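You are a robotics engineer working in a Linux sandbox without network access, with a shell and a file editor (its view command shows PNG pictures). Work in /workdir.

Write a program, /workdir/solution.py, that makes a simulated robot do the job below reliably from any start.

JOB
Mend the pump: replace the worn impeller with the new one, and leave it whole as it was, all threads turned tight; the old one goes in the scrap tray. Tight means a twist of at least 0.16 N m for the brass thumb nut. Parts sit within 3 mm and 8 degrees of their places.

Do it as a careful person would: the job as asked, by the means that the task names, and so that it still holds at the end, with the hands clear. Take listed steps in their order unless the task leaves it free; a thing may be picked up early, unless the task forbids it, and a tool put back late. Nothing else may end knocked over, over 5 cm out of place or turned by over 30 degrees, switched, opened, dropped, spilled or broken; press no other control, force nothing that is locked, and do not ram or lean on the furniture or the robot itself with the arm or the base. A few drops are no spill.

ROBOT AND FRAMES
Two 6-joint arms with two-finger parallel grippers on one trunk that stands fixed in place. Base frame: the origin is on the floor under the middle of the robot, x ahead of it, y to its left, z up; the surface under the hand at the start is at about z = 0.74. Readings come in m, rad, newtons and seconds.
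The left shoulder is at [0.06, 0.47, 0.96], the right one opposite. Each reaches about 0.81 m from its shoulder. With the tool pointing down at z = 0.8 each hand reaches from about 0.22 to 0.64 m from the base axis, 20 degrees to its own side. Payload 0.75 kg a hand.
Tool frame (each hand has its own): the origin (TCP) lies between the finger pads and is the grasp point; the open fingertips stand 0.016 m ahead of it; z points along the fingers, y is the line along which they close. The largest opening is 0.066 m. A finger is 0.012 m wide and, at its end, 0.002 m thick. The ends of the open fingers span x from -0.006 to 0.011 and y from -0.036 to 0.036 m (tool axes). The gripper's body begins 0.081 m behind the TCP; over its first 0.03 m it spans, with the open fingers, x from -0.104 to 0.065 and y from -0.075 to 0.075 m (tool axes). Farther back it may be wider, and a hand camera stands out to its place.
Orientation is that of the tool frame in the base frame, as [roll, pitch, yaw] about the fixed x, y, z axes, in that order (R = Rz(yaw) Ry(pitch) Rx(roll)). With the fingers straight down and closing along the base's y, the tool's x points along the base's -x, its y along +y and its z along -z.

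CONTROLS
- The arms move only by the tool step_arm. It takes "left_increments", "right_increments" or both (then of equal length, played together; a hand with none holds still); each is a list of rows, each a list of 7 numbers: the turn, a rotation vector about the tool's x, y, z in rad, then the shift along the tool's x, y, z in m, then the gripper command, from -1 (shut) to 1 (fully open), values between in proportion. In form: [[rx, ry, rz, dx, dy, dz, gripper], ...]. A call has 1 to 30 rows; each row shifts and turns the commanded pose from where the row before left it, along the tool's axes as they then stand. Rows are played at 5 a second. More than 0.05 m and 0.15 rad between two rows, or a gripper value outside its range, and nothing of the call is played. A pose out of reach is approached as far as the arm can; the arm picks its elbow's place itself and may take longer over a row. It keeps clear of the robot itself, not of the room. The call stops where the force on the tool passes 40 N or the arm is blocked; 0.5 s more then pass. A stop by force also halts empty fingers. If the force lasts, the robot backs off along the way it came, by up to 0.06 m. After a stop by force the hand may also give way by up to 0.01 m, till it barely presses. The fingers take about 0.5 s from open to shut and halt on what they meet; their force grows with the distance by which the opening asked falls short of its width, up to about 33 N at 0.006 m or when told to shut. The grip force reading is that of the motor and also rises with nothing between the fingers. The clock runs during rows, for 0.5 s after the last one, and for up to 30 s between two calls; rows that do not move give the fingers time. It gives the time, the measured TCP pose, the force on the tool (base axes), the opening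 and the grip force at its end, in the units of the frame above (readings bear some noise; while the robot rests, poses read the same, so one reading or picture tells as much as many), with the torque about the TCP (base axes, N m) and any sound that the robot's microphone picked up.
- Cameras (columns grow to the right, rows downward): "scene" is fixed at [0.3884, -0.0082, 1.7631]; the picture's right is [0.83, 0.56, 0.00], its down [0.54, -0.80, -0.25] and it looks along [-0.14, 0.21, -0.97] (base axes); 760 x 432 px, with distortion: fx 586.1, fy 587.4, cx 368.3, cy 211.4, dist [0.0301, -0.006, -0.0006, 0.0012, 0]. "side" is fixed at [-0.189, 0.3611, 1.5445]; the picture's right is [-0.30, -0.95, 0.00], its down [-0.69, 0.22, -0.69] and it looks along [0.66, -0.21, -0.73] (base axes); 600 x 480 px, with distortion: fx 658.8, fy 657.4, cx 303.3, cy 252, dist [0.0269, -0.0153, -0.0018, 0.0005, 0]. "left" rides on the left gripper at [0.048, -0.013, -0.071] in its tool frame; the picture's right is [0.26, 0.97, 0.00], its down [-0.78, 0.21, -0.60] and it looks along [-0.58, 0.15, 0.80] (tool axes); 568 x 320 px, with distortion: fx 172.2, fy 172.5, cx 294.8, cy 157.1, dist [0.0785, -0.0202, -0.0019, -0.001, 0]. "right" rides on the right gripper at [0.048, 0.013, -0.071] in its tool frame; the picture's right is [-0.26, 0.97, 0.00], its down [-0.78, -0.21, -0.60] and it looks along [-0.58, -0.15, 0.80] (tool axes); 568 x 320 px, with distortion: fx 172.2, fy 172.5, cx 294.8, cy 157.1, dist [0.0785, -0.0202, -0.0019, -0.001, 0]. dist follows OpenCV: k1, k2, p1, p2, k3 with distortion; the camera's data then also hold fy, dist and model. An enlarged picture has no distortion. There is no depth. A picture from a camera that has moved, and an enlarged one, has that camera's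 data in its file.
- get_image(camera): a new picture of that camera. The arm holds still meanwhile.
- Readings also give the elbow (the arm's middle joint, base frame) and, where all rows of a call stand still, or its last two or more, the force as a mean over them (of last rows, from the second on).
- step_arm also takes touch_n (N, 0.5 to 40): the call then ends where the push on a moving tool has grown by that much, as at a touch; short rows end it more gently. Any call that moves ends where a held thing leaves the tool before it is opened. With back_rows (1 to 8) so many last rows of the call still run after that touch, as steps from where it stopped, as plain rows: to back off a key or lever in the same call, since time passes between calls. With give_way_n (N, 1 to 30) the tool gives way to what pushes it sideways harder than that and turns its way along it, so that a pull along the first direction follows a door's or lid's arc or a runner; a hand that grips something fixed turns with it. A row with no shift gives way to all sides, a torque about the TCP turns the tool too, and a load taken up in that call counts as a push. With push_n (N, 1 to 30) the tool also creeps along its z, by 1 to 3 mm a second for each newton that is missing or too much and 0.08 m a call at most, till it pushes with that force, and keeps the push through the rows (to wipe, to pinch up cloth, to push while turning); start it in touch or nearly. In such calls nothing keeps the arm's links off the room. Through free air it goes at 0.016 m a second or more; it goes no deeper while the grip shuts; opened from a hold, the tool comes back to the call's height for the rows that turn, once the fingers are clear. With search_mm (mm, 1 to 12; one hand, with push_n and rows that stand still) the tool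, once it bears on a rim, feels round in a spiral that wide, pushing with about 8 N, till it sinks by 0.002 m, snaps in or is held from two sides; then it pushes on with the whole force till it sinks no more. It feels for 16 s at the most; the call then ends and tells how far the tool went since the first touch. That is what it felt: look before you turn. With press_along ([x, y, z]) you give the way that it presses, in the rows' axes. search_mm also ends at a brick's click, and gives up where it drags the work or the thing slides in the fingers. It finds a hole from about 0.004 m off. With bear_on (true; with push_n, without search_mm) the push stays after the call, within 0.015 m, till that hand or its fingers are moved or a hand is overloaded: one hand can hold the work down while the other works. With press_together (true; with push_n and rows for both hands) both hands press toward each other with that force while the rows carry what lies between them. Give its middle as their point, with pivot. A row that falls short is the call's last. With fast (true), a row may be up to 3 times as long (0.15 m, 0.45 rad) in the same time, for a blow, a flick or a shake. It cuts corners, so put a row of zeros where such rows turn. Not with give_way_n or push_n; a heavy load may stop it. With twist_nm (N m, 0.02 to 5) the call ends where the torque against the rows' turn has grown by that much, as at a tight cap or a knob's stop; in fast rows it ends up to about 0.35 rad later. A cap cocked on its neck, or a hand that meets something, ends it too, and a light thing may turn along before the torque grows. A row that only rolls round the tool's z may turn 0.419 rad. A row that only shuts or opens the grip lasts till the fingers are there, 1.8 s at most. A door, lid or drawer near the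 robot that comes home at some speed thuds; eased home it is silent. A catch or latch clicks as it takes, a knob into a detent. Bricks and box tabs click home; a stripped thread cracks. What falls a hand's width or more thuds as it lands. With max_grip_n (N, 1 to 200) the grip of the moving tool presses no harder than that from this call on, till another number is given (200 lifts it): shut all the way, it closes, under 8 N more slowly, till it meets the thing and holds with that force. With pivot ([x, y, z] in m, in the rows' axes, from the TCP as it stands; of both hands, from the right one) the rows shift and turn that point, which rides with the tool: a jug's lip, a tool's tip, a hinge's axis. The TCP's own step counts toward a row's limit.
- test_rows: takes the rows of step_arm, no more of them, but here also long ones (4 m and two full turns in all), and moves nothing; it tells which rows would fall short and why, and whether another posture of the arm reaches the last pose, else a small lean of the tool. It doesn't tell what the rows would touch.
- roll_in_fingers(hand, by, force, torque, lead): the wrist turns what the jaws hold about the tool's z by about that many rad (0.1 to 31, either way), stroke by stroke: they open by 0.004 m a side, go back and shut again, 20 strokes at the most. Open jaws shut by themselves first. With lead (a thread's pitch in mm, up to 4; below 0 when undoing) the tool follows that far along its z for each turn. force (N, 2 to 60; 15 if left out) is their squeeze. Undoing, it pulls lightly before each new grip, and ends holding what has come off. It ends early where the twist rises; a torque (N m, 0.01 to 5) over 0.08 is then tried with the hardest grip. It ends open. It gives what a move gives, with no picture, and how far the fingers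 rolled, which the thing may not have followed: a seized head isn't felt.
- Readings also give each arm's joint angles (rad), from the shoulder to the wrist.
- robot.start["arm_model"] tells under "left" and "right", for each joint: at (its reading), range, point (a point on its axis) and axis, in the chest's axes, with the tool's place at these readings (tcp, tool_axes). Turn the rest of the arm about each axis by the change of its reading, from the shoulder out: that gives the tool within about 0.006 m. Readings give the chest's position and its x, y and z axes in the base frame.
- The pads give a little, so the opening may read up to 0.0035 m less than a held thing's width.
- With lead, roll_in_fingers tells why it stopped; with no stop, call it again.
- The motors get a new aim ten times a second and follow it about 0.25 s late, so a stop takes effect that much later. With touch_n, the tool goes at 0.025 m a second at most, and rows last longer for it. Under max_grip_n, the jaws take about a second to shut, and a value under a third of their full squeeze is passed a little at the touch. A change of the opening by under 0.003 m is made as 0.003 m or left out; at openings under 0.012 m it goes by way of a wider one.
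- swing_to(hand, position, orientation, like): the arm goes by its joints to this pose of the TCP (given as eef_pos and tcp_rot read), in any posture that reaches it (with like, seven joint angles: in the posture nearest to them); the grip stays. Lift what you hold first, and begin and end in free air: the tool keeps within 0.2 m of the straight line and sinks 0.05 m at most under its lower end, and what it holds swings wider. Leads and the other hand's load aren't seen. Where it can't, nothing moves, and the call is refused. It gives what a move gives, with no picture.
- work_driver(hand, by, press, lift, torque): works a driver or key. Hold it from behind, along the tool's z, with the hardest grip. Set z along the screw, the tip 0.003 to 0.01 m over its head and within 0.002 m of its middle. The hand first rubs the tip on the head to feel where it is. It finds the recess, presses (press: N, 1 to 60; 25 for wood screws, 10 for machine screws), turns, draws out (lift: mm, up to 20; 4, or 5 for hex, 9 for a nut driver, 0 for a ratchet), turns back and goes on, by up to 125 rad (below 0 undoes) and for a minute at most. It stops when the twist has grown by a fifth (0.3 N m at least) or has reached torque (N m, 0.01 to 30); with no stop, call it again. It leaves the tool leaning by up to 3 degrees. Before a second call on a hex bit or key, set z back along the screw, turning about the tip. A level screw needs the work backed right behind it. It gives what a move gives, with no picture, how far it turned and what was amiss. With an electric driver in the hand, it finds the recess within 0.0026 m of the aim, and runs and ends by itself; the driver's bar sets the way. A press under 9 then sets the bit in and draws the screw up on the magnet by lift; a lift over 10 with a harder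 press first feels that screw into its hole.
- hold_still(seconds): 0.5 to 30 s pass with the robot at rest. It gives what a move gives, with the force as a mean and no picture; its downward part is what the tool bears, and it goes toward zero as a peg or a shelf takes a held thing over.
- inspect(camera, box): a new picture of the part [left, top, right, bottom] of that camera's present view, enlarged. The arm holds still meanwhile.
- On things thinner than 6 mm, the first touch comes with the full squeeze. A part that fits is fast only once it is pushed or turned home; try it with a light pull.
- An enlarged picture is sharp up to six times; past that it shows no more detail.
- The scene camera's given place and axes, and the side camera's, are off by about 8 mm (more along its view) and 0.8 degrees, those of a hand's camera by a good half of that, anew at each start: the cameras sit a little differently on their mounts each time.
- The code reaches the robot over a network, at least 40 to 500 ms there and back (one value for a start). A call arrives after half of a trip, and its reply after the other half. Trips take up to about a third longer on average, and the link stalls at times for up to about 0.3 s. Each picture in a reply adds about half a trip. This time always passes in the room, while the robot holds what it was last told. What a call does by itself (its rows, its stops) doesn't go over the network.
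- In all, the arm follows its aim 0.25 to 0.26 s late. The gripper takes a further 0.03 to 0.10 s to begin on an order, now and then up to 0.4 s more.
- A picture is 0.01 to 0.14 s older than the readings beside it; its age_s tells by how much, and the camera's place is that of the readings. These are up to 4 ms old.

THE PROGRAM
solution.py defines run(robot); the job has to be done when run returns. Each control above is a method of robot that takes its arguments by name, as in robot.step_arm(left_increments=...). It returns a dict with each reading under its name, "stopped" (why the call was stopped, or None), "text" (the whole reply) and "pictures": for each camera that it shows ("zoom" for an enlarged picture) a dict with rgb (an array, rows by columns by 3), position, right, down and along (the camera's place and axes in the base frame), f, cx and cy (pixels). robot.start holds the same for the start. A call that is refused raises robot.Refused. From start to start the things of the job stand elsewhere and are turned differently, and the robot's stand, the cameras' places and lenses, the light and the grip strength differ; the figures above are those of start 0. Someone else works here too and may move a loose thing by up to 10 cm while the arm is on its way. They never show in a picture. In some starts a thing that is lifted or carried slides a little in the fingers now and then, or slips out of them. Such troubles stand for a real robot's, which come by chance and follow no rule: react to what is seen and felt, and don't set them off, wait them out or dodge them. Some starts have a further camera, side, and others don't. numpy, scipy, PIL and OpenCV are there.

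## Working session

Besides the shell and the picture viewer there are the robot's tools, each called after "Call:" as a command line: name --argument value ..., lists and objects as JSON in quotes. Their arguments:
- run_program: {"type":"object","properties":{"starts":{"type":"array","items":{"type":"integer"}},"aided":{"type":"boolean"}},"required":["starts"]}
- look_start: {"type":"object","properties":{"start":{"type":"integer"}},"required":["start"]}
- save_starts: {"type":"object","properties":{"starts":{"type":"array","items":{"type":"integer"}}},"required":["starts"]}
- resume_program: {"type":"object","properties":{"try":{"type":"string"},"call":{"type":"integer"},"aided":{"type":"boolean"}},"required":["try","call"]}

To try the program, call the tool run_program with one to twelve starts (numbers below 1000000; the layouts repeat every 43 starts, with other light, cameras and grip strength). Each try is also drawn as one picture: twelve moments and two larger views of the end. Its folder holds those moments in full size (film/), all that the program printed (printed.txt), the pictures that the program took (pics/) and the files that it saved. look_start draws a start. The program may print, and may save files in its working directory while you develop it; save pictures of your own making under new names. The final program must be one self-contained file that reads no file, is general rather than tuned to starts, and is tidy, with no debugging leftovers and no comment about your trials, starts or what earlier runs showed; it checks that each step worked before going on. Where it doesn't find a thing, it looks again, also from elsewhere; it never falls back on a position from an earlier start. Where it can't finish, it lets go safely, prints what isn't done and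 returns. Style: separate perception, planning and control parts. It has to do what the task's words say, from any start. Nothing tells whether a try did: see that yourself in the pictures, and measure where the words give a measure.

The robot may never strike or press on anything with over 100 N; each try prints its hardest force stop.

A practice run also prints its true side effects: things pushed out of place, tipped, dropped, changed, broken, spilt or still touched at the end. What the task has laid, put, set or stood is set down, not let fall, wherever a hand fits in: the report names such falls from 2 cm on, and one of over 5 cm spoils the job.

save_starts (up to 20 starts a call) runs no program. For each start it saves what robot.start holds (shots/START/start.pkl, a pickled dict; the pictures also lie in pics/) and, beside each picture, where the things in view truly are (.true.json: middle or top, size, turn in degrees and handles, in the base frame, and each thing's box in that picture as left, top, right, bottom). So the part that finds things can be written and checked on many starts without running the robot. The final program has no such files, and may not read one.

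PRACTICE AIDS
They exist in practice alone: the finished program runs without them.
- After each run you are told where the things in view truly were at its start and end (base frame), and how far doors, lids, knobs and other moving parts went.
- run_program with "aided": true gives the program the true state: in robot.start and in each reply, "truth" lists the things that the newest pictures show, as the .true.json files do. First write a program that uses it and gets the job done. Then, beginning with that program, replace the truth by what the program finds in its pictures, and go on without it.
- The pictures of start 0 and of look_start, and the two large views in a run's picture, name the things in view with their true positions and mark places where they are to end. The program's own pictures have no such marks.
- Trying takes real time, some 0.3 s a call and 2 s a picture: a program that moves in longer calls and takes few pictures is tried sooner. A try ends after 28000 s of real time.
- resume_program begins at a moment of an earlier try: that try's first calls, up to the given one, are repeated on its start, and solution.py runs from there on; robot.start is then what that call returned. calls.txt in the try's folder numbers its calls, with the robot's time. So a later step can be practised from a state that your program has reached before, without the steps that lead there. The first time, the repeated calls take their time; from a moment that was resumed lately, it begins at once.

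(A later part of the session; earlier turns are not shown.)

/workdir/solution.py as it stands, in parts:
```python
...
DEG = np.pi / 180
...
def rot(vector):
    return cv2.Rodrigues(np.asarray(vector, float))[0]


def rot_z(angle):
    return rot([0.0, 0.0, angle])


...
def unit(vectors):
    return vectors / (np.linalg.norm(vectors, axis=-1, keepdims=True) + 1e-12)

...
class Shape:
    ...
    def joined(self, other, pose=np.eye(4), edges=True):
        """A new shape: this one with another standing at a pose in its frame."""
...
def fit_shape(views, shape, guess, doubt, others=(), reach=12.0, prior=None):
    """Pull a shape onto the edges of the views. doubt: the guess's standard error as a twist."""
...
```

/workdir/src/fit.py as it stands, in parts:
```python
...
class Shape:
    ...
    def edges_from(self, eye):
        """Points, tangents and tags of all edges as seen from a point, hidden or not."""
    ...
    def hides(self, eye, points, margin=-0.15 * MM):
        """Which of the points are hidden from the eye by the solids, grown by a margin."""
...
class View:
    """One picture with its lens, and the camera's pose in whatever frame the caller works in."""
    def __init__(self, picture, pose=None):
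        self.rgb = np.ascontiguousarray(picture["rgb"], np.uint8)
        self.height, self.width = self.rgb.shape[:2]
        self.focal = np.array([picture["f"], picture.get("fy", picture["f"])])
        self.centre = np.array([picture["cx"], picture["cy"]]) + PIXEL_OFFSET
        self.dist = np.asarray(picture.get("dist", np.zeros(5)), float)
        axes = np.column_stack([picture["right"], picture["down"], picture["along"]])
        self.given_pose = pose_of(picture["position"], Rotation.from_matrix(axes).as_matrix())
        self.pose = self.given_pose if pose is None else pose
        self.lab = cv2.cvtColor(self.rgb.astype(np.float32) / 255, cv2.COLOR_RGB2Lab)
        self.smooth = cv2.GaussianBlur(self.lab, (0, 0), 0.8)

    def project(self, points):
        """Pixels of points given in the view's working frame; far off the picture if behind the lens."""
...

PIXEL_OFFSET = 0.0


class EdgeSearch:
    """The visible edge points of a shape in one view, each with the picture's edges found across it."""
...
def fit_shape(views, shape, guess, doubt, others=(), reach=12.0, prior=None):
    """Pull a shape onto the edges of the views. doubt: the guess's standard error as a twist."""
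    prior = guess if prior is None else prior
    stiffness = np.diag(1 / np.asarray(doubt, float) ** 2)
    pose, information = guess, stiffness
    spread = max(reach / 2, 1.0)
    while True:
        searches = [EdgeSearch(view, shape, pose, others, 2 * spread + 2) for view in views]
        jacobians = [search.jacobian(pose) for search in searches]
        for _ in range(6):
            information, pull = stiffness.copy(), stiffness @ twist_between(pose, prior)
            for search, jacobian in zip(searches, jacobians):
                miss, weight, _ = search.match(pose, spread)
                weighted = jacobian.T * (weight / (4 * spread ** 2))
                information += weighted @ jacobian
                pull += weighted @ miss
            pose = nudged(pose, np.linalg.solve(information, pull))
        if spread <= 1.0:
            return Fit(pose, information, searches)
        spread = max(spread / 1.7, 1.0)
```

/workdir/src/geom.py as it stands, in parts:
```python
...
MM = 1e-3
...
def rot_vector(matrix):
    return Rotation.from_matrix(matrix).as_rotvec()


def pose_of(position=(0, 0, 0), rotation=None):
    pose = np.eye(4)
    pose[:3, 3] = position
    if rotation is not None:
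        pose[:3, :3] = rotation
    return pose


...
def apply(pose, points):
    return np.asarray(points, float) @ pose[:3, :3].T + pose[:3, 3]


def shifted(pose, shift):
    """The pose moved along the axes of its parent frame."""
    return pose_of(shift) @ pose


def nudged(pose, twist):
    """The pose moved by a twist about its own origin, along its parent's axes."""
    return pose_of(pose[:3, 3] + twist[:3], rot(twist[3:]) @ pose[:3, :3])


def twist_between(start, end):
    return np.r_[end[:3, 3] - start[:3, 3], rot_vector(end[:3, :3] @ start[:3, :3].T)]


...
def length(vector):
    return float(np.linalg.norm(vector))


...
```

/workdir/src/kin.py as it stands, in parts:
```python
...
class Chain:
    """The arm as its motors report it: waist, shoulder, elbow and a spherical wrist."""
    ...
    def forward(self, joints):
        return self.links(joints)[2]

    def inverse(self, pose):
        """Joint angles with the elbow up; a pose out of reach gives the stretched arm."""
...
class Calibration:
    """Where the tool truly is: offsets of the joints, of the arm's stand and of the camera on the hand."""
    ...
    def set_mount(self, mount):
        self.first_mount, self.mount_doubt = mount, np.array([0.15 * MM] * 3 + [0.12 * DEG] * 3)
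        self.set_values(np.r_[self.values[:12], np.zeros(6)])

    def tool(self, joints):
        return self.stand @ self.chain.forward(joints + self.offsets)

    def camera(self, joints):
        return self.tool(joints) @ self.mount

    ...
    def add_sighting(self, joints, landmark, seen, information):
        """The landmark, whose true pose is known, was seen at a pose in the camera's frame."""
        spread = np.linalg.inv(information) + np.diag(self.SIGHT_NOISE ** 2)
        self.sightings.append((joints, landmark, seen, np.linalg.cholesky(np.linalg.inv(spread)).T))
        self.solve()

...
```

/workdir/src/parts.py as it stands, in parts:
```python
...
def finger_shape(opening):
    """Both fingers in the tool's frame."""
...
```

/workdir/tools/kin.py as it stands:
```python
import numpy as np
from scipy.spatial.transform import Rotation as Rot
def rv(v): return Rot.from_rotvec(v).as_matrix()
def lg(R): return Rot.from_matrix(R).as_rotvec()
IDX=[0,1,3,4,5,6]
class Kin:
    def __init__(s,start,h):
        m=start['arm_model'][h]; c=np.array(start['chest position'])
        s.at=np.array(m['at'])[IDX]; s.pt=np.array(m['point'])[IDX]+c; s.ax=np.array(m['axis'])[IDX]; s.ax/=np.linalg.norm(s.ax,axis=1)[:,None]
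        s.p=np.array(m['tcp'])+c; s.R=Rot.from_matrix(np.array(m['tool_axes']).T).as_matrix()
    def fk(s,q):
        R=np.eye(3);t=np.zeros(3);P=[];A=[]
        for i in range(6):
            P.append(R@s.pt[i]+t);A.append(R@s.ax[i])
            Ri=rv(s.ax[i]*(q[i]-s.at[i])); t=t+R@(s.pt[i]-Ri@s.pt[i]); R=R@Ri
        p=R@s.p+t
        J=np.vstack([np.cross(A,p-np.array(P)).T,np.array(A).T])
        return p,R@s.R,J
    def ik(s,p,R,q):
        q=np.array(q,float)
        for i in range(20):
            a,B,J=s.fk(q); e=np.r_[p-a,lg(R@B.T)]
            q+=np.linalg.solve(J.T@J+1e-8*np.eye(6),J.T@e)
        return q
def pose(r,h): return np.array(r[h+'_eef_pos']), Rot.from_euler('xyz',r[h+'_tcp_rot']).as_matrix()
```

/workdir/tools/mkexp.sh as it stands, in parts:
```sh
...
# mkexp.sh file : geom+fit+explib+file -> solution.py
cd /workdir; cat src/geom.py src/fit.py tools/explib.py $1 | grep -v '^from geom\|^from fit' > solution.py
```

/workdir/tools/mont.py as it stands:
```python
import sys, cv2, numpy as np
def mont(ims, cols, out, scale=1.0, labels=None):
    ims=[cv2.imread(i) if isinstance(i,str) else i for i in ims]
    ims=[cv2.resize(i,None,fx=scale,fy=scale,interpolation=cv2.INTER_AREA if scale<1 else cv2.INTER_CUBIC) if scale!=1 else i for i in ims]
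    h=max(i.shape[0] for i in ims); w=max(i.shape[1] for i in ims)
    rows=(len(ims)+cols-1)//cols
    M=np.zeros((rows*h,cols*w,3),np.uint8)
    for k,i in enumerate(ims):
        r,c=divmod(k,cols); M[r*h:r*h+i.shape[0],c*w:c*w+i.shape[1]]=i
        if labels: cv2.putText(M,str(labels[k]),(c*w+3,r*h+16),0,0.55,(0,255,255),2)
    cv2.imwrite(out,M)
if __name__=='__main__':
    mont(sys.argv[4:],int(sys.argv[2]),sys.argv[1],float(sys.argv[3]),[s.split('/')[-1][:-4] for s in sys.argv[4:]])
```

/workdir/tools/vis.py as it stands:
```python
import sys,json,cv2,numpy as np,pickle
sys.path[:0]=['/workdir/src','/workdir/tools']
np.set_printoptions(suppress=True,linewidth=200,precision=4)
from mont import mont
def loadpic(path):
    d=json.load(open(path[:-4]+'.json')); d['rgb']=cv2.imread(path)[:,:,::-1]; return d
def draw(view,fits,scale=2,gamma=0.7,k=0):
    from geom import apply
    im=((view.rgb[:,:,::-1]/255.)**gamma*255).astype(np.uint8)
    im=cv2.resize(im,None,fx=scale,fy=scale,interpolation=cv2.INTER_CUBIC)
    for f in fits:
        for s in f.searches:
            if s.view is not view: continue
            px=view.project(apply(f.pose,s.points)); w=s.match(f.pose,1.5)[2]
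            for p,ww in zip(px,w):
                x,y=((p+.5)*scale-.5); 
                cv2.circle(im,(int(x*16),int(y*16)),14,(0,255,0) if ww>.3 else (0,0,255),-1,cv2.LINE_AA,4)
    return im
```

```bash
cd /workdir && python - <<'E'
import re
s=open('src/fit.py').read()
s=s.replace('''        self.centre = np.array([picture["cx"], picture["cy"]]) + PIXEL_OFFSET''','''        self.centre = np.array([picture["cx"], picture["cy"]]) - 0.5''')
s=s.replace('''PIXEL_OFFSET = 0.0


''','')
s=s.replace('''    """Pull a shape onto the edges of the views. doubt: the guess's standard error as a twist."""
    prior = guess if prior is None else prior
''','''    """Pull a shape (or one for each view) onto the views' edges. doubt: the guess's standard error as a twist."""
    shapes = shape if isinstance(shape, list) else [shape] * len(views)
    prior = guess if prior is None else prior
''')
s=s.replace('''searches = [EdgeSearch(view, shape, pose, others, 2 * spread + 2) for view in views]''','''searches = [EdgeSearch(view, seen, pose, others, 2 * spread + 2) for view, seen in zip(views, shapes)]''')
open('src/fit.py','w').write(s)
E
python - <<'E'
import sys; sys.path[:0]=['/workdir/src','/workdir/tools']
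from vis import *
from kin import *
L=pickle.load(open('/workdir/runs/007_start7/log.pkl','rb'))
st=L[0]['r']; print(st.keys()); print(st['text'][:1500])
ch=Chain(st,'left')
def rpose(r,h): return pose_of(r[h+'_eef_pos'], Rotation.from_euler('xyz',r[h+'_tcp_rot']).as_matrix())
for j in range(6):
    E=[e for e in L if e.get('tag')=='j%d'%j]
    q=np.array([ch.inverse(rpose(e['r'],'left')) for e in E]); c=np.array([e['q'] for e in E])
    print(j,'dq',(np.diff(q[:,j])*1e3).round(1)); print('  slack',((c-q)[:,j]*1e3).round(1))
    print('  F',[e['r']['left_ft_force'] for e in E[7::8]],[e['r']['left_torque'] for e in E[7::8]])
print(E[-1]['r']['text'], E[-1]['r'].keys(), q[-1])
E
```

```text
dict_keys(['stopped', 'text', 't', 'left_eef_pos', 'left_tcp_rot', 'left_ft_force', 'left_torque', 'left_grip_width', 'left_finger_force', 'left_joint angles', 'left_elbow', 'right_eef_pos', 'right_tcp_rot', 'right_ft_force', 'right_torque', 'right_grip_width', 'right_finger_force', 'right_joint angles', 'right_elbow', 'chest position', 'chest axes', 'truth', 'pictures', 'arm_model'])
t: 0.0
left_eef_pos: [0.2932, 0.1988, 1.1453]
left_tcp_rot: [3.136, -0.007, 3.139]
left_ft_force: [-1.5, 0.2, -0.7]
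left_torque: [-0.05, -0.07, 0.01]
left_grip_width: 0.0659
left_finger_force: 0.0
left_joint angles: [0.86, 0.044, 0.0, 1.23, 0.002, 1.878, 0.857]
left_elbow: [0.1081, 0.4149, 1.2571]
right_eef_pos: [0.2811, -0.0734, 1.0494]
right_tcp_rot: [-3.131, -0.005, -3.14]
right_ft_force: [0.0, 1.0, -0.1]
right_torque: [-0.01, 0.06, -0.01]
right_grip_width: 0.0659
right_finger_force: 0.1
right_joint angles: [1.063, 0.346, 0.0, 1.136, 0.0, 1.672, 1.059]
right_elbow: [0.1362, -0.3329, 1.2222]
chest position: [0.0, -0.0, 0.9599]
chest axes: [[1.0, -0.0004, 0.0], [0.0004, 1.0, 0.0], [0.0, 0.0, 1.0]]
0 dq [ 2.3  3.8  5.   5.4  5.2  4.4  5.4  0.  -2.7 -6.1 -5.7 -3.6 -4.8 -5.3 -3.3 -6.7 -6.  -4.8 -4.  -5.4 -4.4 -5.6 -4.3 -0.   6.7  4.4  1.9  6.3  4.2  4.4  5. ]
  slack [ 1.3  4.   5.2  5.2  4.8  4.7  5.2  4.9 -0.2 -2.5 -1.4 -0.7 -2.1 -2.2 -2.  -3.7 -2.  -1.  -1.2 -2.2 -1.8 -2.4 -1.8 -2.5  2.5  0.8  1.4  4.5  3.2  4.   4.6  4.6]
  F [[8.0, -9.0, 0.9], [0.2, 0.7, -4.2], [-1.4, 0.9, -4.8], [5.4, -6.3, -0.3]] [[0.14, 0.11, 0.01], [-0.17, -0.24, -0.01], [-0.17, -0.29, -0.03], [0.09, 0.04, 0.02]]
1 dq [ -0.4  -0.8   0.8   0.3   6.9   3.3   3.9   4.9  -0.    0.    0.6  -0.1  -0.3  -0.3  -2.2  -0.6  -0.9 -10.    0.1  -8.2  -5.7  -6.3  -2.8  -1.   -0.3  -0.3  -0.3   0.1  -1.5   0.3   0.3]
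  slack [ -7.3  -1.8   4.    8.2  12.9  10.9  12.7  13.8   3.9  -1.1  -6.1 -11.7 -16.6 -21.3 -26.  -28.8 -33.2 -37.3 -32.3 -37.4 -34.2 -33.5 -32.1 -34.4 -28.3 -23.1 -17.8 -12.4  -7.6  -1.    3.7   8.4]
  F [[-4.4, 6.2, 1.5], [13.7, -15.0, 2.1], [8.2, -10.2, -0.6], [-8.8, 9.4, -3.6]] [[0.15, 0.1, -0.02], [0.35, 0.18, -0.03], [0.07, -0.04, 0.02], [-0.28, -0.23, 0.02]]
2 dq [  1.7   8.5   2.9   8.4   2.7   3.9   9.4  -2.6  -0.1  -9.4  -2.3  -2.7  -9.5  -2.2 -13.1  -3.3  -1.2  -2.1  -6.1 -10.3  -1.3  -5.4  -4.7   1.4  -0.6   8.5   0.4   4.5  -1.9  11.9   4.1]
  slack [ 5.3  8.6  5.1  7.2  3.9  6.2  7.3  2.9  0.5 -4.5 -0.1 -2.8 -5.2 -0.7 -3.5  4.6  2.9 -0.9 -3.7 -2.6  2.7 -1.1 -0.7 -1.   2.5  8.1  4.7  9.2  9.8 16.7  9.8 10.7]
  F [[2.0, -1.9, 2.3], [-7.2, 7.5, -3.2], [-8.7, 10.7, -4.9], [-2.8, 4.2, -0.7]] [[0.03, 0.05, 0.02], [0.01, -0.03, -0.02], [-0.18, -0.17, 0.02], [-0.18, -0.15, -0.01]]
3 dq [  7.    0.    7.    5.    2.    5.    8.    0.   -6.   -2.   -7.   -3.   -4.   -6.   -6.   -0.  -10.2  -7.   -0.   -7.   -5.   -7.   -5.   -2.    8.    7.    0.    7.    7.    0.    9. ]
  slack [ 3.4  1.3  6.3  4.3  4.3  7.3  7.3  4.3 -0.7  0.3 -2.7 -0.7 -2.7 -3.7 -2.7 -1.7 -6.7 -1.5  0.6 -4.4 -2.4 -2.4 -0.4 -0.4  6.6  3.6  1.6  6.6  4.6  2.6  7.6  3.5]
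  F [[-3.0, 2.7, -0.5], [5.8, -7.1, 4.0], [5.6, -7.0, 4.5], [3.0, -3.9, 2.0]] [[0.01, -0.13, 0.03], [0.22, 0.26, 0.0], [0.18, 0.27, 0.03], [0.24, 0.06, 0.01]]
4 dq [  1.9  -0.5  13.2   1.1   2.4  11.9   0.2  -0.3   0.5 -10.4  -0.3  -9.1  -0.3  -6.6   0.4  -7.7  -8.9   1.  -13.    0.  -11.8  -0.3  -0.4   0.2  -0.5   0.7   8.8   0.6   2.4  11.9   3.1]
  slack [ -2.5   0.5   6.   -2.2   1.7   4.3  -2.6   2.3  -2.4  -7.9  -2.5  -7.2  -3.1  -7.8  -6.2 -11.5  -8.9  -5.  -11.   -3.   -8.   -1.3  -6.  -10.6  -5.8  -0.2   4.    0.3   4.7   7.3   0.4   2.3]
  F [[3.2, -3.1, 1.1], [-4.8, 4.9, -0.6], [-9.0, 10.2, -5.4], [-2.9, 4.0, -2.5]] [[-0.12, -0.02, 0.0], [0.26, 0.16, 0.03], [-0.12, -0.1, 0.01], [-0.3, -0.25, 0.01]]
5 dq [ 2.2  3.   5.8  5.   6.   3.   7.   2.  -0.  -7.9 -4.  -6.  -5.  -0.1 -7.  -5.  -7.  -6.  -5.  -4.4 -5.  -5.   0.2 -2.   0.   5.   3.   6.   5.   5.   6. ]
  slack [  0.1   2.9   4.9   4.    4.1   3.1   5.1   3.1  -3.9  -8.9  -6.   -7.1  -6.1  -6.1 -11.   -9.   -9.   -7.   -6.   -6.   -6.6  -6.6  -6.6 -11.8  -4.8   0.2   0.2   2.3   1.3   1.3   1.3   0.3]
  F [[-3.3, 2.8, -2.9], [-0.3, -0.3, -0.9], [3.7, -3.5, 2.2], [0.7, 0.1, -0.4]] [[-0.22, -0.18, -0.03], [-0.01, -0.05, 0.01], [0.14, 0.14, 0.01], [-0.04, -0.02, -0.04]]
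t: 493.0
left_eef_pos: [0.3794, 0.0998, 0.9785]
left_tcp_rot: [3.138, -0.004, 2.28]
left_ft_force: [0.7, 0.1, -0.4]
left_torque: [-0.04, -0.02, -0.04]
left_grip_width: 0.0659
left_finger_force: 0.0
left_joint angles: [0.86, 0.476, 0.0, 1.166, -0.003, 1.504, -0.003]
left_elbow: [0.1841, 0.326, 1.1989]
right_eef_pos: [0.2482, -0.4208, 1.0486]
right_tcp_rot: [3.123, 0.004, 3.136]
right_ft_force: [-0.4, 0.5, -0.4]
right_torque: [-0.02, 0.01, -0.02]
right_grip_width: 0.0659
right_finger_force: 0.0
right_joint angles: [0.237, -0.553, 0.0, 2.117, 0.017, 1.571, 0.241]
right_elbow: [-0.044, -0.4951, 1.247]
left joints allow a turn about the tool's z of: [2.967, -2.967]
chest position: [0.0, -0.0, 0.9599]
chest axes: [[1.0, 0.0, 0.0], [0.0, 1.0, 0.0], [0.0, 0.0, 1.0]] dict_keys(['stopped', 'text', 't', 'left_eef_pos', 'left_tcp_rot', 'left_ft_force', 'left_torque', 'left_grip_width', 'left_finger_force', 'left_joint angles', 'left_elbow', 'right_eef_pos', 'right_tcp_rot', 'right_ft_force', 'right_torque', 'right_grip_width', 'right_finger_force', 'right_joint angles', 'right_elbow', "left joints allow a turn about the tool's z of", 'chest position', 'chest axes', 'pictures']) [ 0.8604  0.4763  1.1647 -0.0036  1.5045 -0.001 ]
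```

```bash
cd /workdir && cat > src/find.py <<'E'
from parts import *

# ---------------------------------------------------------------------------
# Perception: finding a shape whose place is only roughly known
# ---------------------------------------------------------------------------


class EdgeMap:
    """For each of eight directions, how near each pixel lies to an edge that faces that way."""

    WAYS = 8

    def __init__(self, view, slack):
        self.view = view
        across = cv2.Sobel(view.smooth, cv2.CV_32F, 1, 0, scale=1 / 8)
        downward = cv2.Sobel(view.smooth, cv2.CV_32F, 0, 1, scale=1 / 8)
        xx, xy, yy = [(a * b).sum(axis=2) for a, b in ((across, across), (across, downward), (downward, downward))]
        facing = 0.5 * np.arctan2(2 * xy, xx - yy)
        slope = np.sqrt(xx + yy) / (0.5 + np.minimum(view.smooth[..., 0], 60) / 100)
        strength = slope ** 3 / (slope ** 3 + 1.3 ** 3)
        size = 2 * int(round(slack)) + 1
        layers = []
        for way in range(self.WAYS):
            layer = strength * np.cos(facing - np.pi * way / self.WAYS) ** 8
            layer = cv2.dilate(layer.astype(np.float32), cv2.getStructuringElement(cv2.MORPH_ELLIPSE, (size, size)))
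            layers.append(cv2.GaussianBlur(layer, (0, 0), 0.4 + slack / 2))
        layers = np.array(layers)
        self.layers = layers - 0.5 * np.roll(layers, self.WAYS // 2, axis=0)

    def scores(self, shape, pose, shifts, count=160, others=()):
        """How well the shape's edges are met with the shape at this pose plus each of the shifts."""
        view = self.view
        eye = apply(inverse(pose), view.pose[:3, 3])
        points, tangents, _ = shape.edges_from(eye)
        seen = ~shape.hides(eye, points)
        points, tangents = apply(pose, points[seen]), tangents[seen] @ pose[:3, :3].T
        for other, other_pose, margin in others:
            into = inverse(other_pose)
            seen = ~other.hides(apply(into, view.pose[:3, 3]), apply(into, points), margin)
            points, tangents = points[seen], tangents[seen]
        total = np.zeros(len(shifts))
        chosen = np.unique(np.linspace(0, len(points) - 1, min(count, len(points))).astype(int))
        for point, tangent in zip(points[chosen], tangents[chosen]):
            along = view.project(point + 1e-4 * tangent) - view.project(point)
            way = int(round(np.arctan2(along[0], -along[1]) / np.pi * self.WAYS)) % self.WAYS
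            pixels = view.project(point + shifts)
            inside = view.inside(pixels)
            columns, rows = np.rint(pixels[inside]).astype(int).T
            total[inside] += self.layers[way, rows, columns]
        return total / max(len(chosen), 1)


def level_grid(reach, step):
    """Horizontal shifts that cover a disc."""
    line = np.arange(-reach, reach + step / 2, step)
    shifts = np.array([(x, y, 0) for x in line for y in line])
    return shifts[np.linalg.norm(shifts, axis=1) <= reach + 1e-9]


def pixel_size(view, point):
    return apply(inverse(view.pose), point)[2] / view.focal[0]


def search(view, shape, guess, reach, step, turns=(0,), others=(), keep=1):
    """The best places for a shape on the guess's level, within reach of it: (score, pose), best first."""
    edges = EdgeMap(view, 0.5 * step / pixel_size(view, guess[:3, 3]))
    shifts = level_grid(reach, step)
    poses = [nudged(guess, np.r_[0, 0, 0, 0, 0, turn]) for turn in turns]
    scores = np.array([edges.scores(shape, pose, shifts, others=others) for pose in poses])
    best, found = scores.max(axis=0), []
    for _ in range(keep):
        at = best.argmax()
        found.append((best[at], shifted(poses[scores[:, at].argmax()], shifts[at])))
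        best[np.linalg.norm(shifts - shifts[at], axis=1) < 4 * step] = -1
    return found
E
cat > src/arm.py <<'E'
from find import *
from kin import *

# ---------------------------------------------------------------------------
# Control: one arm with its gripper and camera
# ---------------------------------------------------------------------------

FULL_OPENING = 66 * MM


def camera_picture(reply):
    return next(iter(reply["pictures"].values()))


class Arm:
    """Poses are true poses of the tool; joints are as the motors report them, aim as they are commanded."""

    def __init__(self, robot, side):
        self.robot, self.side = robot, side
        self.chain = Chain(robot.start, side)
        self.read(robot.start)
        self.lens = View(robot.start["pictures"][side])
        self.read_mount = inverse(self.chain.forward(self.joints)) @ self.lens.given_pose
        self.calibration = Calibration(self.chain, self.read_mount)
        self.aim = self.joints.copy()
        self.asked_opening = FULL_OPENING

    def read(self, reply):
        angles = reply[self.side + "_tcp_rot"]
        pose = pose_of(reply[self.side + "_eef_pos"], Rotation.from_euler("xyz", angles).as_matrix())
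        self.joints = self.chain.inverse(pose)
        self.opening = reply[self.side + "_grip_width"]
        self.reply = reply
        return reply

    @property
    def pose(self):
        return self.calibration.tool(self.joints)

    def friction(self, joints):
        """How far each joint's aim must lead before the joint moves: (downward, upward)."""
        reach = length(self.chain.forward(joints)[:2, 3] - self.chain.shoulder[:2])
        return np.array([-3.5, 2 - 56 * reach, -5, -3.5, -6, -4]) * 1e-3, np.array([3.5, 8, 5, 3.5, 2, 2]) * 1e-3

    def play(self, aims, **options):
        """Send aims for the joints as rows; a stop ends the series."""
        poses = [self.chain.forward(aim) for aim in [self.aim] + list(aims)]
        steps = [inverse(before) @ after for before, after in zip(poses, poses[1:])]
        grip = float(np.clip(2 * self.asked_opening / FULL_OPENING - 1, -1, 1))
        rows = [[*map(float, rot_vector(step[:3, :3])), *map(float, step[:3, 3]), grip] for step in steps]
        for first in range(0, len(rows), 30):
            self.read(self.robot.step_arm(**{self.side + "_increments": rows[first:first + 30]}, **options))
            if self.reply["stopped"]:
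                self.aim = self.joints.copy()
                return self.reply["stopped"]
        self.aim = np.array(aims[-1])
        return None

    def follow(self, path, free=True, **options):
        """Go through a list of joint positions, leading each joint by its friction."""
        start, before, lead, aims = self.joints, self.joints, self.aim - self.joints, []
        heading = np.zeros(6)
        for joints in path:
            low, high = self.friction(joints)
            step = joints - before
            heading = np.where(np.abs(step) > 1e-4, np.sign(step), heading)
            lead = np.where(heading > 0, np.maximum(high, lead), np.where(heading < 0, np.minimum(low, lead), lead))
            aims.append(joints + lead)
            before = joints
        stopped = self.play(aims + aims[-1:], **options)
        if free and not stopped:
            sliding = heading * (self.joints - (path[-3] if len(path) > 2 else start)) > 2e-3
            self.aim = np.where(sliding, self.joints + np.where(heading > 0, high, low), self.aim)
        return stopped

    def line_to(self, pose, step=0.02):
        """Joint positions that carry the tool along a straight line."""
        start = self.pose
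        twist = twist_between(start, pose)
        count = int(np.ceil(max(length(twist[:3]) / step, length(twist[3:]) / 0.12, 1)))
        return [self.calibration.joints(nudged(start, twist * (k + 1) / count)) for k in range(count)]

    def sweep_to(self, joints):
        """Joint positions on the straight way in joint space."""
        count = int(np.ceil(max(np.abs(joints - self.joints) @ [4.5, 4.5, 4, 2, 2, 0.7] * 4,
                                np.abs(joints - self.joints).sum() / 0.13, 1)))
        return [self.joints + (joints - self.joints) * (k + 1) / count for k in range(count)]

    def move(self, pose, step=0.02, **options):
        return self.follow(self.line_to(pose, step), **options)

    def grip(self, opening, force=None):
        self.asked_opening = opening
        self.play([self.aim] * 2, **({} if force is None else {"max_grip_n": force}))

    def snapshot(self, box=None):
        """A picture of the hand's camera, placed in the world; it notes the joints it was taken at."""
        reply = self.robot.get_image(camera=self.side) if box is None else self.robot.inspect(camera=self.side, box=box)
        view = View(camera_picture(reply))
        return view
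E
python - <<'E'
import sys; sys.path[:0]=['/workdir/src','/workdir/tools']
from vis import *
from kin import *
from fit import *
L=pickle.load(open('/workdir/runs/007_start7/log.pkl','rb'))
P=[e for e in L if e['kind']=='pic' and e['cam']=='left']
for e in P[:3]:
    print({k:v for k,v in e['pic'].items() if k!='rgb'},e['pic']['rgb'].shape,e['box'])
E
```

```text
{'position': array([0.3119, 0.4072, 0.9353]), 'right': array([-0.255 ,  0.9668, -0.0129]), 'down': array([0.7705, 0.2112, 0.6015]), 'along': array([ 0.5842,  0.1435, -0.7989]), 'f': 172.2, 'cx': 294.8, 'cy': 157.1, 'fy': 172.5, 'dist': array([ 0.0785, -0.0202, -0.0019, -0.001 ,  0.    ]), 'model': 'radial', 'age_s': 0.037} (320, 568, 3) None
{'position': array([0.3118, 0.4072, 0.9353]), 'right': array([-0.255 ,  0.9668, -0.0129]), 'down': array([0.7706, 0.2112, 0.6014]), 'along': array([ 0.5841,  0.1435, -0.7989]), 'f': 413.9, 'cx': 271.8, 'cy': 204.5, 'age_s': 0.025} (319, 568, 3) [180, 70, 420, 205]
{'position': array([0.3111, 0.4068, 0.9344]), 'right': array([-0.257 ,  0.9663, -0.0162]), 'down': array([0.7702, 0.2149, 0.6005]), 'along': array([ 0.5838,  0.1418, -0.7995]), 'f': 172.2, 'cx': 294.8, 'cy': 157.1, 'fy': 172.5, 'dist': array([ 0.0785, -0.0202, -0.0019, -0.001 ,  0.    ]), 'model': 'radial', 'age_s': 0.035} (320, 568, 3) None
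```

```bash
cd /workdir && python - <<'E'
s=open('src/arm.py').read()
i=s.index('    def snapshot(')
s=s[:i]+'''    def look(self, points=None):
        """A picture of the hand's camera, enlarged to the given points of the world."""
        self.lens.pose = self.calibration.camera(self.joints)
        view = take_view(self.robot, self.side, self.lens, points)
        view.joints = self.chain.inverse(view.given_pose @ inverse(self.read_mount))
        view.pose = self.calibration.camera(view.joints)
        return view
'''
s=s.replace('''def camera_picture(reply):
    return next(iter(reply["pictures"].values()))
''','''def take_view(robot, camera, lens, points=None):
    """A new picture; with points, enlarged to the part of the lens's view that holds them."""
    if points is None:
        reply = robot.get_image(camera=camera)
    else:
        size = np.array([lens.width, lens.height])
        pixels = np.clip(lens.project(points), 0, size)
        low, high = pixels.min(axis=0), pixels.max(axis=0)
        span = size * np.clip(((high - low) / size).max(), 1 / 6, 1)
        corner = np.clip((low + high - span) / 2, 0, size - span)
        reply = robot.inspect(camera=camera, box=[int(edge) for edge in np.r_[corner, corner + span]])
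    return View(next(iter(reply["pictures"].values())), lens.pose)


def ball(centre, radius):
    """Points that outline a ball."""
    ways = np.array([(x, y, z) for x in (-1, 0, 1) for y in (-1, 0, 1) for z in (-1, 0, 1)])
    return centre + radius * unit(ways)
''')
open('src/arm.py','w').write(s)
E
cat > tools/build.py <<'E'
import sys,re
mods=sys.argv[1:]
out=[]
for m in mods:
    s=open(m if m.endswith('.py') else f'/workdir/src/{m}.py').read()
    s=re.sub(r'(?m)^from (geom|fit|parts|find|kin|arm|plan|see|job|world) import \*\n','',s).strip('\n')
    out.append(s)
open('/workdir/solution.py','w').write('\n\n\n'.join(out)+'\n')
E
cat > tools/explib.py <<'E'
import pickle
np.set_printoptions(suppress=True,linewidth=200,precision=4)
LOG=[]; TXT=open('log.txt','w')
def say(*a): print(*a,file=TXT,flush=True)
def down(yaw,lean=0,heading=0): return rot(rot_z(heading)@[0,-lean,0])@rot_z(yaw)@np.diag([-1.,1,-1])
def truth(r,name): return [t for t in r['truth'] if t['name']==name]
def keep(view,tag,**k):
    LOG.append(dict(tag=tag,rgb=view.rgb,focal=view.focal,centre=view.centre,dist=view.dist,pose=view.pose,given=view.given_pose,joints=getattr(view,'joints',None),**k)); return view
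def dump(**k): pickle.dump(dict(log=LOG,**k),open('log.pkl','wb'))
def tw(a,b): t=twist_between(a,b); return np.r_[t[:3]*1e3,t[3:]/DEG].round(2)
def state(a,tag=''):
    r=a.reply; s=a.side
    say(tag,'t',r['t'],'pos',(a.pose[:3,3]*1e3).round(1),'lead',((a.aim-a.joints)*1e3).round(0),'spin %.3f'%a.joints[5],'F',r[s+'_ft_force'],'T',r[s+'_torque'],'w',r[s+'_grip_width'],'ff',r[s+'_finger_force'],r['stopped'] or '')
def extra(a):
    say('   |',' / '.join(l for l in a.reply['text'].split('\n') if not l.startswith(('left_','right_','chest','t:','left joints','right joints'))))
PUMP=BODY.joined(COVER)
for st in STUDS: PUMP=PUMP.joined(NUT,pose_of(st+[0,0,EAR_HEIGHT]))
def hand_eye(a):
    views,shapes=[],[]
    for w in (66,44,20):
        a.grip(w*MM); v=a.look(apply(a.pose,mm((0,-52,15),(0,52,15),(15,0,-15),(-10,0,20)))); v.pose=np.eye(4); views.append(v); shapes.append(finger_shape(a.opening)); keep(v,'fing',w=a.opening)
    f=fit_shape(views,shapes,inverse(a.read_mount),[4*MM]*3+[.6*DEG]*3,reach=24)
    say('handeye',f.support,tw(a.read_mount,inverse(f.pose)))
    a.calibration.set_mount(inverse(f.pose)); a.grip(FULL_OPENING)
def sight(a,pump,shape=None,first=False,tag='cal'):
    shape=shape or PUMP
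    v=a.look(ball(pump[:3,3]+[0,0,.01],.11 if first else .075))
    others=[(finger_shape(a.opening),a.calibration.tool(v.joints),1.5*MM)]
    g=pump
    if first: sc,g=search(v,shape,pump,.045,.003,others=others)[0]
    f=fit_shape([v],shape,g,[8*MM]*3+[4*DEG]*3,others,reach=20 if len(a.calibration.sightings)<3 else 10)
    keep(v,tag,fit=f.pose,w=a.opening,tool=a.calibration.tool(v.joints))
    say('sight',round(f.support,2),f.count,tw(pump,f.pose))
    if f.support>.55: a.calibration.add_sighting(v.joints,pump,inverse(v.pose)@f.pose,f.information)
def calibrate(a,pump):
    c=pump[:3,3]; h=np.arctan2(*(c-a.chain.shoulder)[1::-1])
    first=True
    for back,side,up,yaw,lean in ((0,0,.16,0,0),(.01,0,.13,1.2,0),(0,0,.12,2.2,0),(.05,0,.12,0,.3),(0,0,.12,-1.2,0),(0,0,.11,-2.2,0)):
        R=down(h+yaw,lean,h); p=c+[0,0,up]+rot_z(h)@[-back-.02,side,0]-rot_z(h+yaw)@[.03,0,0]
        a.follow(a.sweep_to(a.calibration.joints(pose_of(p,R)))); sight(a,pump,first=first); first=False
    say('cal',a.calibration.values*1e3)
def true_pump(r):
    t=truth(r,'worn impeller')[0]; return pose_of([*t['centre'][:2],.844],rot_z((truth(r,'black pump cover')[0]['yaw']+90)*DEG))
E
cat > tmp/e1.py <<'E'
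def run(robot):
    L,R=Arm(robot,'left'),Arm(robot,'right')
    pump=true_pump(robot.start); c=pump[:3,3]
    R.follow(R.sweep_to(R.chain.inverse(pose_of([0.25,-0.45,1.05],down(0.)))))
    a=L; h=np.arctan2(*(c-a.chain.shoulder)[1::-1])
    a.follow(a.sweep_to(a.chain.inverse(pose_of([0.34,0.40,.98],down(0.))))); state(a)
    hand_eye(a); calibrate(a,pump)
    top=apply(pump,STUDS[1]+[0,0,EAR_HEIGHT+NUT_HEIGHT])
    goal=pose_of(top+[0,0,.025],down(h))
    a.follow(a.sweep_to(a.calibration.joints(shifted(goal,[0,0,.06]))))
    for step in (.02,.005):
      for k in range(6):
        a.move(shifted(goal,[0,0,.02]),step); e0=tw(goal,a.pose); a.move(goal,step); say('approach',step,e0,tw(goal,a.pose),((a.aim-a.joints)*1e3).round(0))
    rng=np.random.default_rng(0)
    for k in range(6):
        g=shifted(goal,[*rng.normal(size=2)*.01,.005]); say('--')
        for i in range(8):
            a.move(g); say('iter',tw(g,a.pose),((a.calibration.joints(g)-a.joints)*1e3).round(1),((a.aim-a.joints)*1e3).round(0))
    a.move(goal); sight(a,pump,tag='near')
    dump(cal=a.calibration.values,mount=a.calibration.first_mount)
E
python tools/build.py geom fit parts find kin arm tools/explib.py tmp/e1.py
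```

```text
(no output)
```

Call:
run_program --starts '[7]' --aided true

```text
start 7: the program ran to its end; ended at 155 s after 100 calls; force stops 0; side effects: none; picture: runs/008_start7/film.png
truly, at the start (base frame, m): new impeller middle [0.43, 0.262, 0.754], turned -102.0 degrees; black pump cover middle [0.374, 0.1, 0.872], turned -90.0 degrees; brass thumb nut middle [0.431, 0.1, 0.868], turned -90.0 degrees; brass thumb nut middle [0.357, 0.147, 0.868], turned -90.0 degrees; brass thumb nut middle [0.357, 0.053, 0.868], turned -90.0 degrees; worn impeller middle [0.379, 0.1, 0.861], turned -90.0 degrees; pump scrap top [0.389, -0.2, 0.744], turned -90.0 degrees; scrap tray middle [0.389, -0.2, 0.757], turned -90.0 degrees
truly, at the end (base frame, m): new impeller middle [0.43, 0.262, 0.754], turned -102.0 degrees; black pump cover middle [0.374, 0.1, 0.872], turned -90.0 degrees; brass thumb nut middle [0.431, 0.1, 0.868], turned -90.0 degrees; brass thumb nut middle [0.357, 0.147, 0.868], turned -90.0 degrees; brass thumb nut middle [0.357, 0.053, 0.868], turned -90.0 degrees; worn impeller middle [0.379, 0.1, 0.861], turned -90.0 degrees; pump scrap top [0.389, -0.2, 0.744], turned -90.0 degrees; spa pump leaflet middle [0.664, 0.044, 0.873], turned -87.0 degrees; scrap tray middle [0.389, -0.2, 0.757], turned -90.0 degrees
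```

```bash
cd /workdir && cat runs/008_start7/log.txt
```

```text
 t 21.0 pos [339.5 399.7 979.3] lead [ -4. -14.   5.  -7.  -6.  -4.] spin 0.236 F [11.2, -4.0, 2.4] T [0.08, 0.33, 0.02] w 0.0659 ff 0.0 
handeye 0.9105659578418073 [-2.76  1.05 -1.46  0.55  0.63 -0.19]
sight 0.69 2041 [12.25  0.56 -0.46  3.69 -4.06 -1.55]
sight 0.72 1738 [-1.03  0.48 -2.37 -1.8   0.31 -0.26]
sight 0.59 1796 [-0.6   0.4  -0.48 -2.56  0.26 -0.09]
sight 0.75 1766 [-1.53 -0.56 -0.24  0.12 -0.13 -0.01]
sight 0.73 1902 [-1.26 -1.35  0.16 -0.1   0.13 -0.  ]
sight 0.73 1807 [-0.72  0.36 -0.4   0.   -0.09 -0.  ]
cal [-9.9799  0.5767 -7.7697 75.0821 31.2209  4.1307  6.007   5.1224 -0.7443 -1.4468 -0.9238  9.98    0.3297  0.0432  0.0026  1.9463 -1.1516 -1.1544]
approach 0.02 [ 3.21  0.25 23.52 -0.12 -0.44 -0.33] [-2.36 -0.47 -0.01  0.04  0.07 -0.08] [ 3.  8.  5.  4. -6.  2.]
approach 0.02 [-0.13  1.2  16.21  0.82  0.39  0.17] [ 0.65 -0.1   5.08 -0.61 -0.29 -0.09] [-3. 19.  5.  4. -6. -4.]
approach 0.02 [-0.29  1.12 20.37  0.04 -0.11  0.21] [ 0.5  -2.36  3.68 -0.7  -0.31  0.15] [ 3.  8.  5.  4. -6. -4.]
approach 0.02 [ 1.13  2.55 15.24  0.46  0.39 -0.2 ] [-0.87 -3.07  4.31 -0.25 -0.46  0.02] [ 3.  8.  5.  7. -6.  2.]
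approach 0.02 [ 0.    0.99 15.03  0.72  0.46 -0.33] [ 0.38 -0.78  5.18 -0.78 -0.38  0.32] [ 5. 21.  5.  4. -6.  2.]
approach 0.02 [-0.59  0.84 21.55 -0.07 -0.27 -0.13] [ 0.88 -0.38  5.06 -0.75 -0.43  0.27] [-3.  8.  5.  4. -6.  1.]
approach 0.005 [-0.97 -0.07 15.01  0.51  0.27 -0.42] [ 0.62  0.16 -0.36  0.18  0.35  0.45] [-3.  8.  5.  4. -6.  2.]
approach 0.005 [-1.6   0.16 15.27  0.69  0.19 -0.08] [ 0.67 -0.26  4.75 -0.76 -0.03 -0.1 ] [-3. 18.  5.  4. -6. -4.]
approach 0.005 [-0.21  0.38 20.21  0.28 -0.29  0.1 ] [-0.6  -1.68  4.8  -0.9  -0.3  -0.36] [-4. 21.  5.  4. -6. -4.]
approach 0.005 [ 0.69  0.55 21.04  0.23 -0.17 -0.04] [ 1.04 -1.46  4.86 -0.42 -0.28  0.18] [-4.  8.  5.  4. -6. -7.]
approach 0.005 [-0.75  1.75 14.95  0.35 -0.03  0.08] [-2.03  2.31  0.16  0.39  0.53  0.16] [ -4.   8.   5.   4.  -6. -11.]
approach 0.005 [-1.49  0.42 16.71  0.45  0.23 -0.6 ] [ 1.38 -1.19  3.7  -0.58 -0.2   0.19] [-3.  8.  5.  4. -6.  2.]
--
iter [-1.09  1.14 -1.73  0.23  0.03  0.26] [-1.2  0.7 -7.3  2.4  3.2 -6.7] [ 3.  8. -5. -4.  2.  2.]
iter [-0.26 -0.21  0.04 -0.19  0.15  0.13] [ 1.1  0.6 -0.8 -4.4  1.   0.4] [-3.  9. -5.  4.  2. -4.]
iter [ 0.78  0.04  0.86  0.23 -0.01 -0.06] [ 0.1 -2.3  6.7  3.  -7.3  0.2] [ 4.  8. -5. -4.  2.  2.]
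iter [-1.81 -1.88 -1.94 -0.33  0.16  0.1 ] [-3.2 -1.4 -4.8 -6.4  8.7 -2.7] [  0. -24.   5.   4.  -6.   2.]
iter [ 0.21  0.92 -1.52  0.33 -0.33 -0.41] [-1.9 -0.4 -4.9  8.6  4.8  2.1] [ -5. -25. -10.  -4.   2.  -4.]
iter [-0.5   0.04  1.39 -0.15  0.35  0.1 ] [ 2.   1.4  2.7 -6.7 -6.3  2.7] [ -3. -23.  -5.   4.   2.   5.]
iter [ 0.71 -0.56  0.46  0.12 -0.5  -0.24] [-3.2  0.4  1.   8.4  2.8 -1.9] [ 3.  8.  6. -4. -6.  2.]
iter [ 0.14  0.03  0.3  -0.31  0.36  0.23] [ 4.  -0.   1.1 -8.8 -1.3  3.1] [-3.  8.  7.  4.  2. -4.]
--
iter [ 0.02  0.95  0.5   0.41 -0.22 -0.29] [-2.   1.   0.1  8.2 -3.8  0.2] [-3.  8. -5. -4.  2. -4.]
iter [ 0.44 -1.93  0.56 -0.51  0.05  0.52] [ 0.8 -1.   3.5 -7.   3.6 -5.9] [-3.  8. -2.  4. -6.  2.]
iter [ 1.27 -0.21  0.18  0.19 -0.41 -0.32] [-1.6 -1.5  2.9  7.9  0.9  1.3] [  3. -24.   8.  -4.   2.  -4.]
iter [-0.61  0.6  -1.01 -0.06  0.43  0.1 ] [ 2.8 -1.2 -1.7 -6.7 -1.4  3.3] [ -3. -26.   5.   4.   2.   5.]
iter [ 0.2   0.31 -0.63 -0.06 -0.1  -0.03] [ 0.6  0.8 -3.4  0.6  4.6  0.9] [  3. -25.  -8.  -4.  -6.   2.]
iter [-2.37 -0.21 -0.19  0.34  0.24 -0.19] [-4.7 -0.3 -0.3  0.9 -6.7 -1.6] [ 3.  8. -5.  4.  2.  2.]
iter [ 0.37  0.49  0.38  0.04 -0.01  0.23] [ 1.1  0.6  0.5  0.6 -1.4 -3.1] [ -3. -22.  -5.   5.  -6.  -7.]
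iter [ 0.84 -0.87 -0.43 -0.32 -0.24 -0.08] [ 0.4  0.  -1.6 -0.7  8.5  2. ] [ 4.  8.  5.  4. -6. -4.]
--
iter [ 1.14 -0.   -0.19  0.43 -0.12  0.  ] [-1.  -5.2  7.3  6.9 -6.4 -3.5] [  3. -22.   5.  -4. -12.   2.]
iter [-0.06 -0.03  0.26 -0.47  0.19 -0.09] [ 3.5  2.8 -3.4 -8.5  4.5  8.3] [ -3. -22.   5.   4.  -6.  -4.]
iter [-0.29  1.08  1.7   0.38 -0.15 -0.12] [-1.8  3.2  1.1  6.8 -7.5 -2.2] [ 3. 11. -5. -4.  2.  2.]
iter [ 0.13 -1.16  0.8  -0.39 -0.05  0.02] [ 0.2  1.5  0.6 -4.1  3.6  1.3] [-3. 13.  6.  4. -6. -4.]
iter [ 0.81 -0.19  0.4  -0.12 -0.36  0.04] [-0.4  1.9 -1.5  3.6  5.3 -2.5] [ 3. 15.  5. -4.  7.  2.]
iter [-0.74  0.37 -0.05  0.13  0.39 -0.02] [ 0.9 -1.6  2.2 -3.9 -6.9  2.6] [-3.  8. -5.  4.  2. -4.]
iter [ 0.9  -0.13 -0.45  0.02 -0.09  0.02] [ 0.7 -2.2  1.8  1.5  1.2 -0.2] [  4. -25.   7.  -4.  -6.   2.]
iter [-1.81 -0.13 -2.03  0.08  0.48  0.12] [-0.8 -3.1 -2.4 -5.8 -1.  -0.8] [  3. -28.   5.   4.   2.  -5.]
--
iter [ 1.84  1.32 -0.58  0.15 -0.18 -0.2 ] [ 3.2 -1.5  0.3  4.4  1.5  5.3] [-3.  8. -5. -4.  2. -4.]
iter [-1.19 -0.74 -0.56  0.34 -0.04  0.12] [-5.2 -2.1  1.3  4.9 -3.  -9. ] [  3. -25.   6.   8.   2.   2.]
iter [ 0.07  0.31 -0.32 -0.2   0.35  0.11] [ 3.7 -0.9  0.3 -7.3 -1.1  4.3] [ -3. -26.   7.   4.  -7.  -4.]
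iter [-0.07  0.16 -0.39  0.2  -0.22 -0.32] [-2.2  0.1 -1.6  5.6  1.5  1.3] [  3. -26.   5.  -4.  -6.   2.]
iter [-0.15 -0.02 -0.19 -0.03  0.1   0.24] [ 0.5 -0.5  0.  -1.9 -0.4 -3. ] [-3.  8. -5.  4.  2.  2.]
iter [ 1.38 -1.13  0.03 -0.19 -0.33  0.15] [-0.4 -1.5  2.4  2.   5.5 -3.7] [  3. -24.  -3.  -4.  -6.  -8.]
iter [-0.72 -0.59  0.01 -0.36  0.37  0.06] [ 2.   0.3 -0.4 -9.6  0.2  4.3] [ -3. -24.   5.   4.   2.  -4.]
iter [-0.42  1.15  0.1   0.44 -0.16 -0.45] [-2.2  1.4 -1.8  7.9 -3.2  2.8] [ 3.  9. -7. -4.  2.  5.]
--
iter [-0.3  -0.25  0.95  0.07  0.25  0.42] [ 0.3 -1.2  5.3 -2.8 -7.8 -6.2] [ 3.  8. -5.  4.  2.  2.]
iter [ 0.85 -0.14 -1.17  0.08 -0.27 -0.26] [-0.8 -2.1 -0.8  4.8  5.   2.1] [  3. -25.   5.  -4.  -6.  -4.]
iter [-0.66  0.06 -0.96 -0.05  0.15 -0.17] [ 0.1 -0.3 -3.  -2.7  2.3  4. ] [ -3. -25.  -8.   4.   2.   6.]
iter [-0.87  0.07 -0.28 -0.01  0.11 -0.12] [-0.7  0.9 -2.4 -1.7  0.4  1.9] [  3. -25. -10.  -5.   2.   2.]
iter [ 0.7   0.72  0.14  0.23 -0.15  0.11] [ 0.2 -0.4  1.1  4.8 -2.1 -3.4] [-3.  8. -5. -4.  2.  2.]
iter [-0.56 -0.92  0.43 -0.17  0.05 -0.  ] [-1.1  0.5  0.7 -2.7  0.5 -0.1] [  2. -23.   6.   4.  -6.  -4.]
iter [ 1.23  0.65 -0.09  0.11 -0.31 -0.15] [ 0.6  0.2 -0.7  5.8  2.4  1.2] [-3.  8.  5. -4.  4. -3.]
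iter [-1.57 -0.56 -0.02 -0.13  0.3   0.39] [-1.1  0.7 -1.2 -5.8 -1.2 -5.8] [ 2.  9. -6.  4.  2.  2.]
--
iter [ 0.92 -0.38 -2.32 -0.05  0.   -0.2 ] [ 1.3 -5.2 -0.2 -0.6  6.   5. ] [ -3. -23.   5.  -4.  -6.  -4.]
iter [-0.55 -0.12 -0.99  0.26  0.27 -0.19] [-0.9 -4.4  3.3 -0.6 -5.5  2.6] [  3. -27.  -5.  -4.   2.   2.]
iter [ 0.67  0.09  0.39 -0.04  0.02 -0.  ] [ 1.6 -0.5  2.1 -0.7 -1.3  1.9] [ -3. -23.   7.  -5.  -6.   4.]
iter [ 0.47 -0.1   0.49 -0.02  0.03  0.28] [ 0.9 -0.6  2.7 -0.6 -2.1 -3.8] [  4. -23.  10.  -5.  -8.   2.]
iter [-0.24 -1.3   0.49  0.11 -0.32 -0.21] [-4.9 -0.6  2.6  5.8  0.2 -3.3] [  3. -24.  12.  -4.  -6.  -7.]
iter [-1.13  1.64 -0.37 -0.06  0.21  0.01] [ 2.1  4.6 -8.5 -3.8  2.2  3.4] [ -3. -23.   5.   4.   4.  -4.]
iter [ 1.26  0.64  1.91 -0.1  -0.34  0.13] [ 1.6  4.4 -0.1  3.5  0.9 -1.9] [ 5. 12. -5. -4.  5.  2.]
iter [ 0.2  -1.41  1.81 -0.37 -0.03 -0.  ] [-0.   1.7  3.8 -4.1 -0.3  1.5] [ 5.  8. -1.  4.  5. -4.]
sight 0.7 1387 [ 0.57 -0.19  0.01  0.02  0.07 -0.03]
```

```bash
cd /workdir && python - <<'E'
s=open('src/arm.py').read()
s=s.replace('''    def grip(self''','''    def settle(self, pose, tolerance=0.5 * MM, height=1.0 * MM, tries=25):
        """Friction makes the joints land a little off: nudge the fewest of them until the tool is there."""
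        scale = np.array([tolerance, tolerance, height, 0.7 * DEG, 0.7 * DEG, 0.7 * DEG])
        for _ in range(tries):
            miss = twist_between(self.pose, pose) / scale
            if max(length(miss[:2]), abs(miss[2]), length(miss[3:5]), abs(miss[5])) < 1:
                return True
            effect = np.column_stack([twist_between(self.pose, self.calibration.tool(self.joints + 1e-5 * joint))
                                      for joint in np.eye(6)]) / 1e-5 / scale[:, None]
            plans = []
            for pattern in range(1, 64):
                chosen = np.array([pattern >> joint & 1 for joint in range(6)], bool)
                change = np.linalg.lstsq(effect * chosen, miss, rcond=None)[0] * chosen
                scatter = np.sum((effect * chosen * 1.2e-3) ** 2)
                plans.append((np.sum((effect @ change - miss) ** 2) + scatter, pattern, change))
            self.follow([self.joints + min(plans)[2]])
        return False

    def grip(self''')
open('src/arm.py','w').write(s)
E
cat > tmp/e2.py <<'E'
def tt(a):
    r=a.robot.get_image(camera='side'); say('   truth',[(t['name'][:9],t['centre'],t.get('yaw'),t.get('tilt')) for t in r['truth'] if 'nut' in t['name'] or 'cover' in t['name'] or 'imp' in t['name']])
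def held(a): return apply(a.pose,ball(mm(0,0,20),32*MM))
def run(robot):
    L,R=Arm(robot,'left'),Arm(robot,'right')
    pump=true_pump(robot.start); c=pump[:3,3]
    R.follow(R.sweep_to(R.chain.inverse(pose_of([0.25,-0.45,1.05],down(0.)))))
    a=L; h=np.arctan2(*(c-a.chain.shoulder)[1::-1])
    a.follow(a.sweep_to(a.chain.inverse(pose_of([0.34,0.40,.98],down(0.))))); state(a)
    hand_eye(a); calibrate(a,pump)
    top=apply(pump,STUDS[1]+[0,0,EAR_HEIGHT+NUT_HEIGHT])
    goal=pose_of(top+[0,0,.002],down(h))
    a.follow(a.sweep_to(a.calibration.joints(shifted(goal,[0,0,.06])))); a.grip(.040)
    a.move(shifted(goal,[0,0,.02])); sight(a,pump,tag='near'); say(a.settle(shifted(goal,[0,0,.02]))); state(a)
    a.move(goal,.005); state(a); say(a.settle(goal)); state(a); say(tw(goal,a.pose)); keep(a.look(held(a)),'open')
    a.grip(0,60); state(a,'gripped'); keep(a.look(held(a)),'gripped')
    side=View(robot.start['pictures']['side'])
    for i in range(8):
        r=a.read(robot.roll_in_fingers(hand='left',by=-6.28,force=30,torque=1.0,lead=-1.0)); state(a,'roll'); extra(a); tt(a)
        keep(a.look(held(a)),'rolled'); keep(take_view(robot,'side',side,ball(top,.07)),'side')
        if a.opening<.027: break
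    dump(cal=a.calibration.values,mount=a.calibration.first_mount)
E
python tools/build.py geom fit parts find kin arm tools/explib.py tmp/e2.py
cat > tools/showlog.py <<'E'
import sys; sys.path[:0]=['/workdir/src','/workdir/tools']
from vis import *
run=sys.argv[1]; cols=int(sys.argv[2]); scale=float(sys.argv[3]); tags=sys.argv[4:]
L=pickle.load(open(f'/workdir/runs/{run}/log.pkl','rb'))['log']
def ok(i,e): return any((e['tag']==t) or (t.isdigit() and int(t)==i) for t in tags) if tags else True
E=[(i,e) for i,e in enumerate(L) if 'rgb' in e and ok(i,e)]
mont([((e['rgb'][:,:,::-1]/255.)**.7*255).astype(np.uint8) for i,e in E],cols,'/workdir/tmp/m.png',scale,[f"{i} {e['tag']}" for i,e in E])
E
```

```text
(no output)
```

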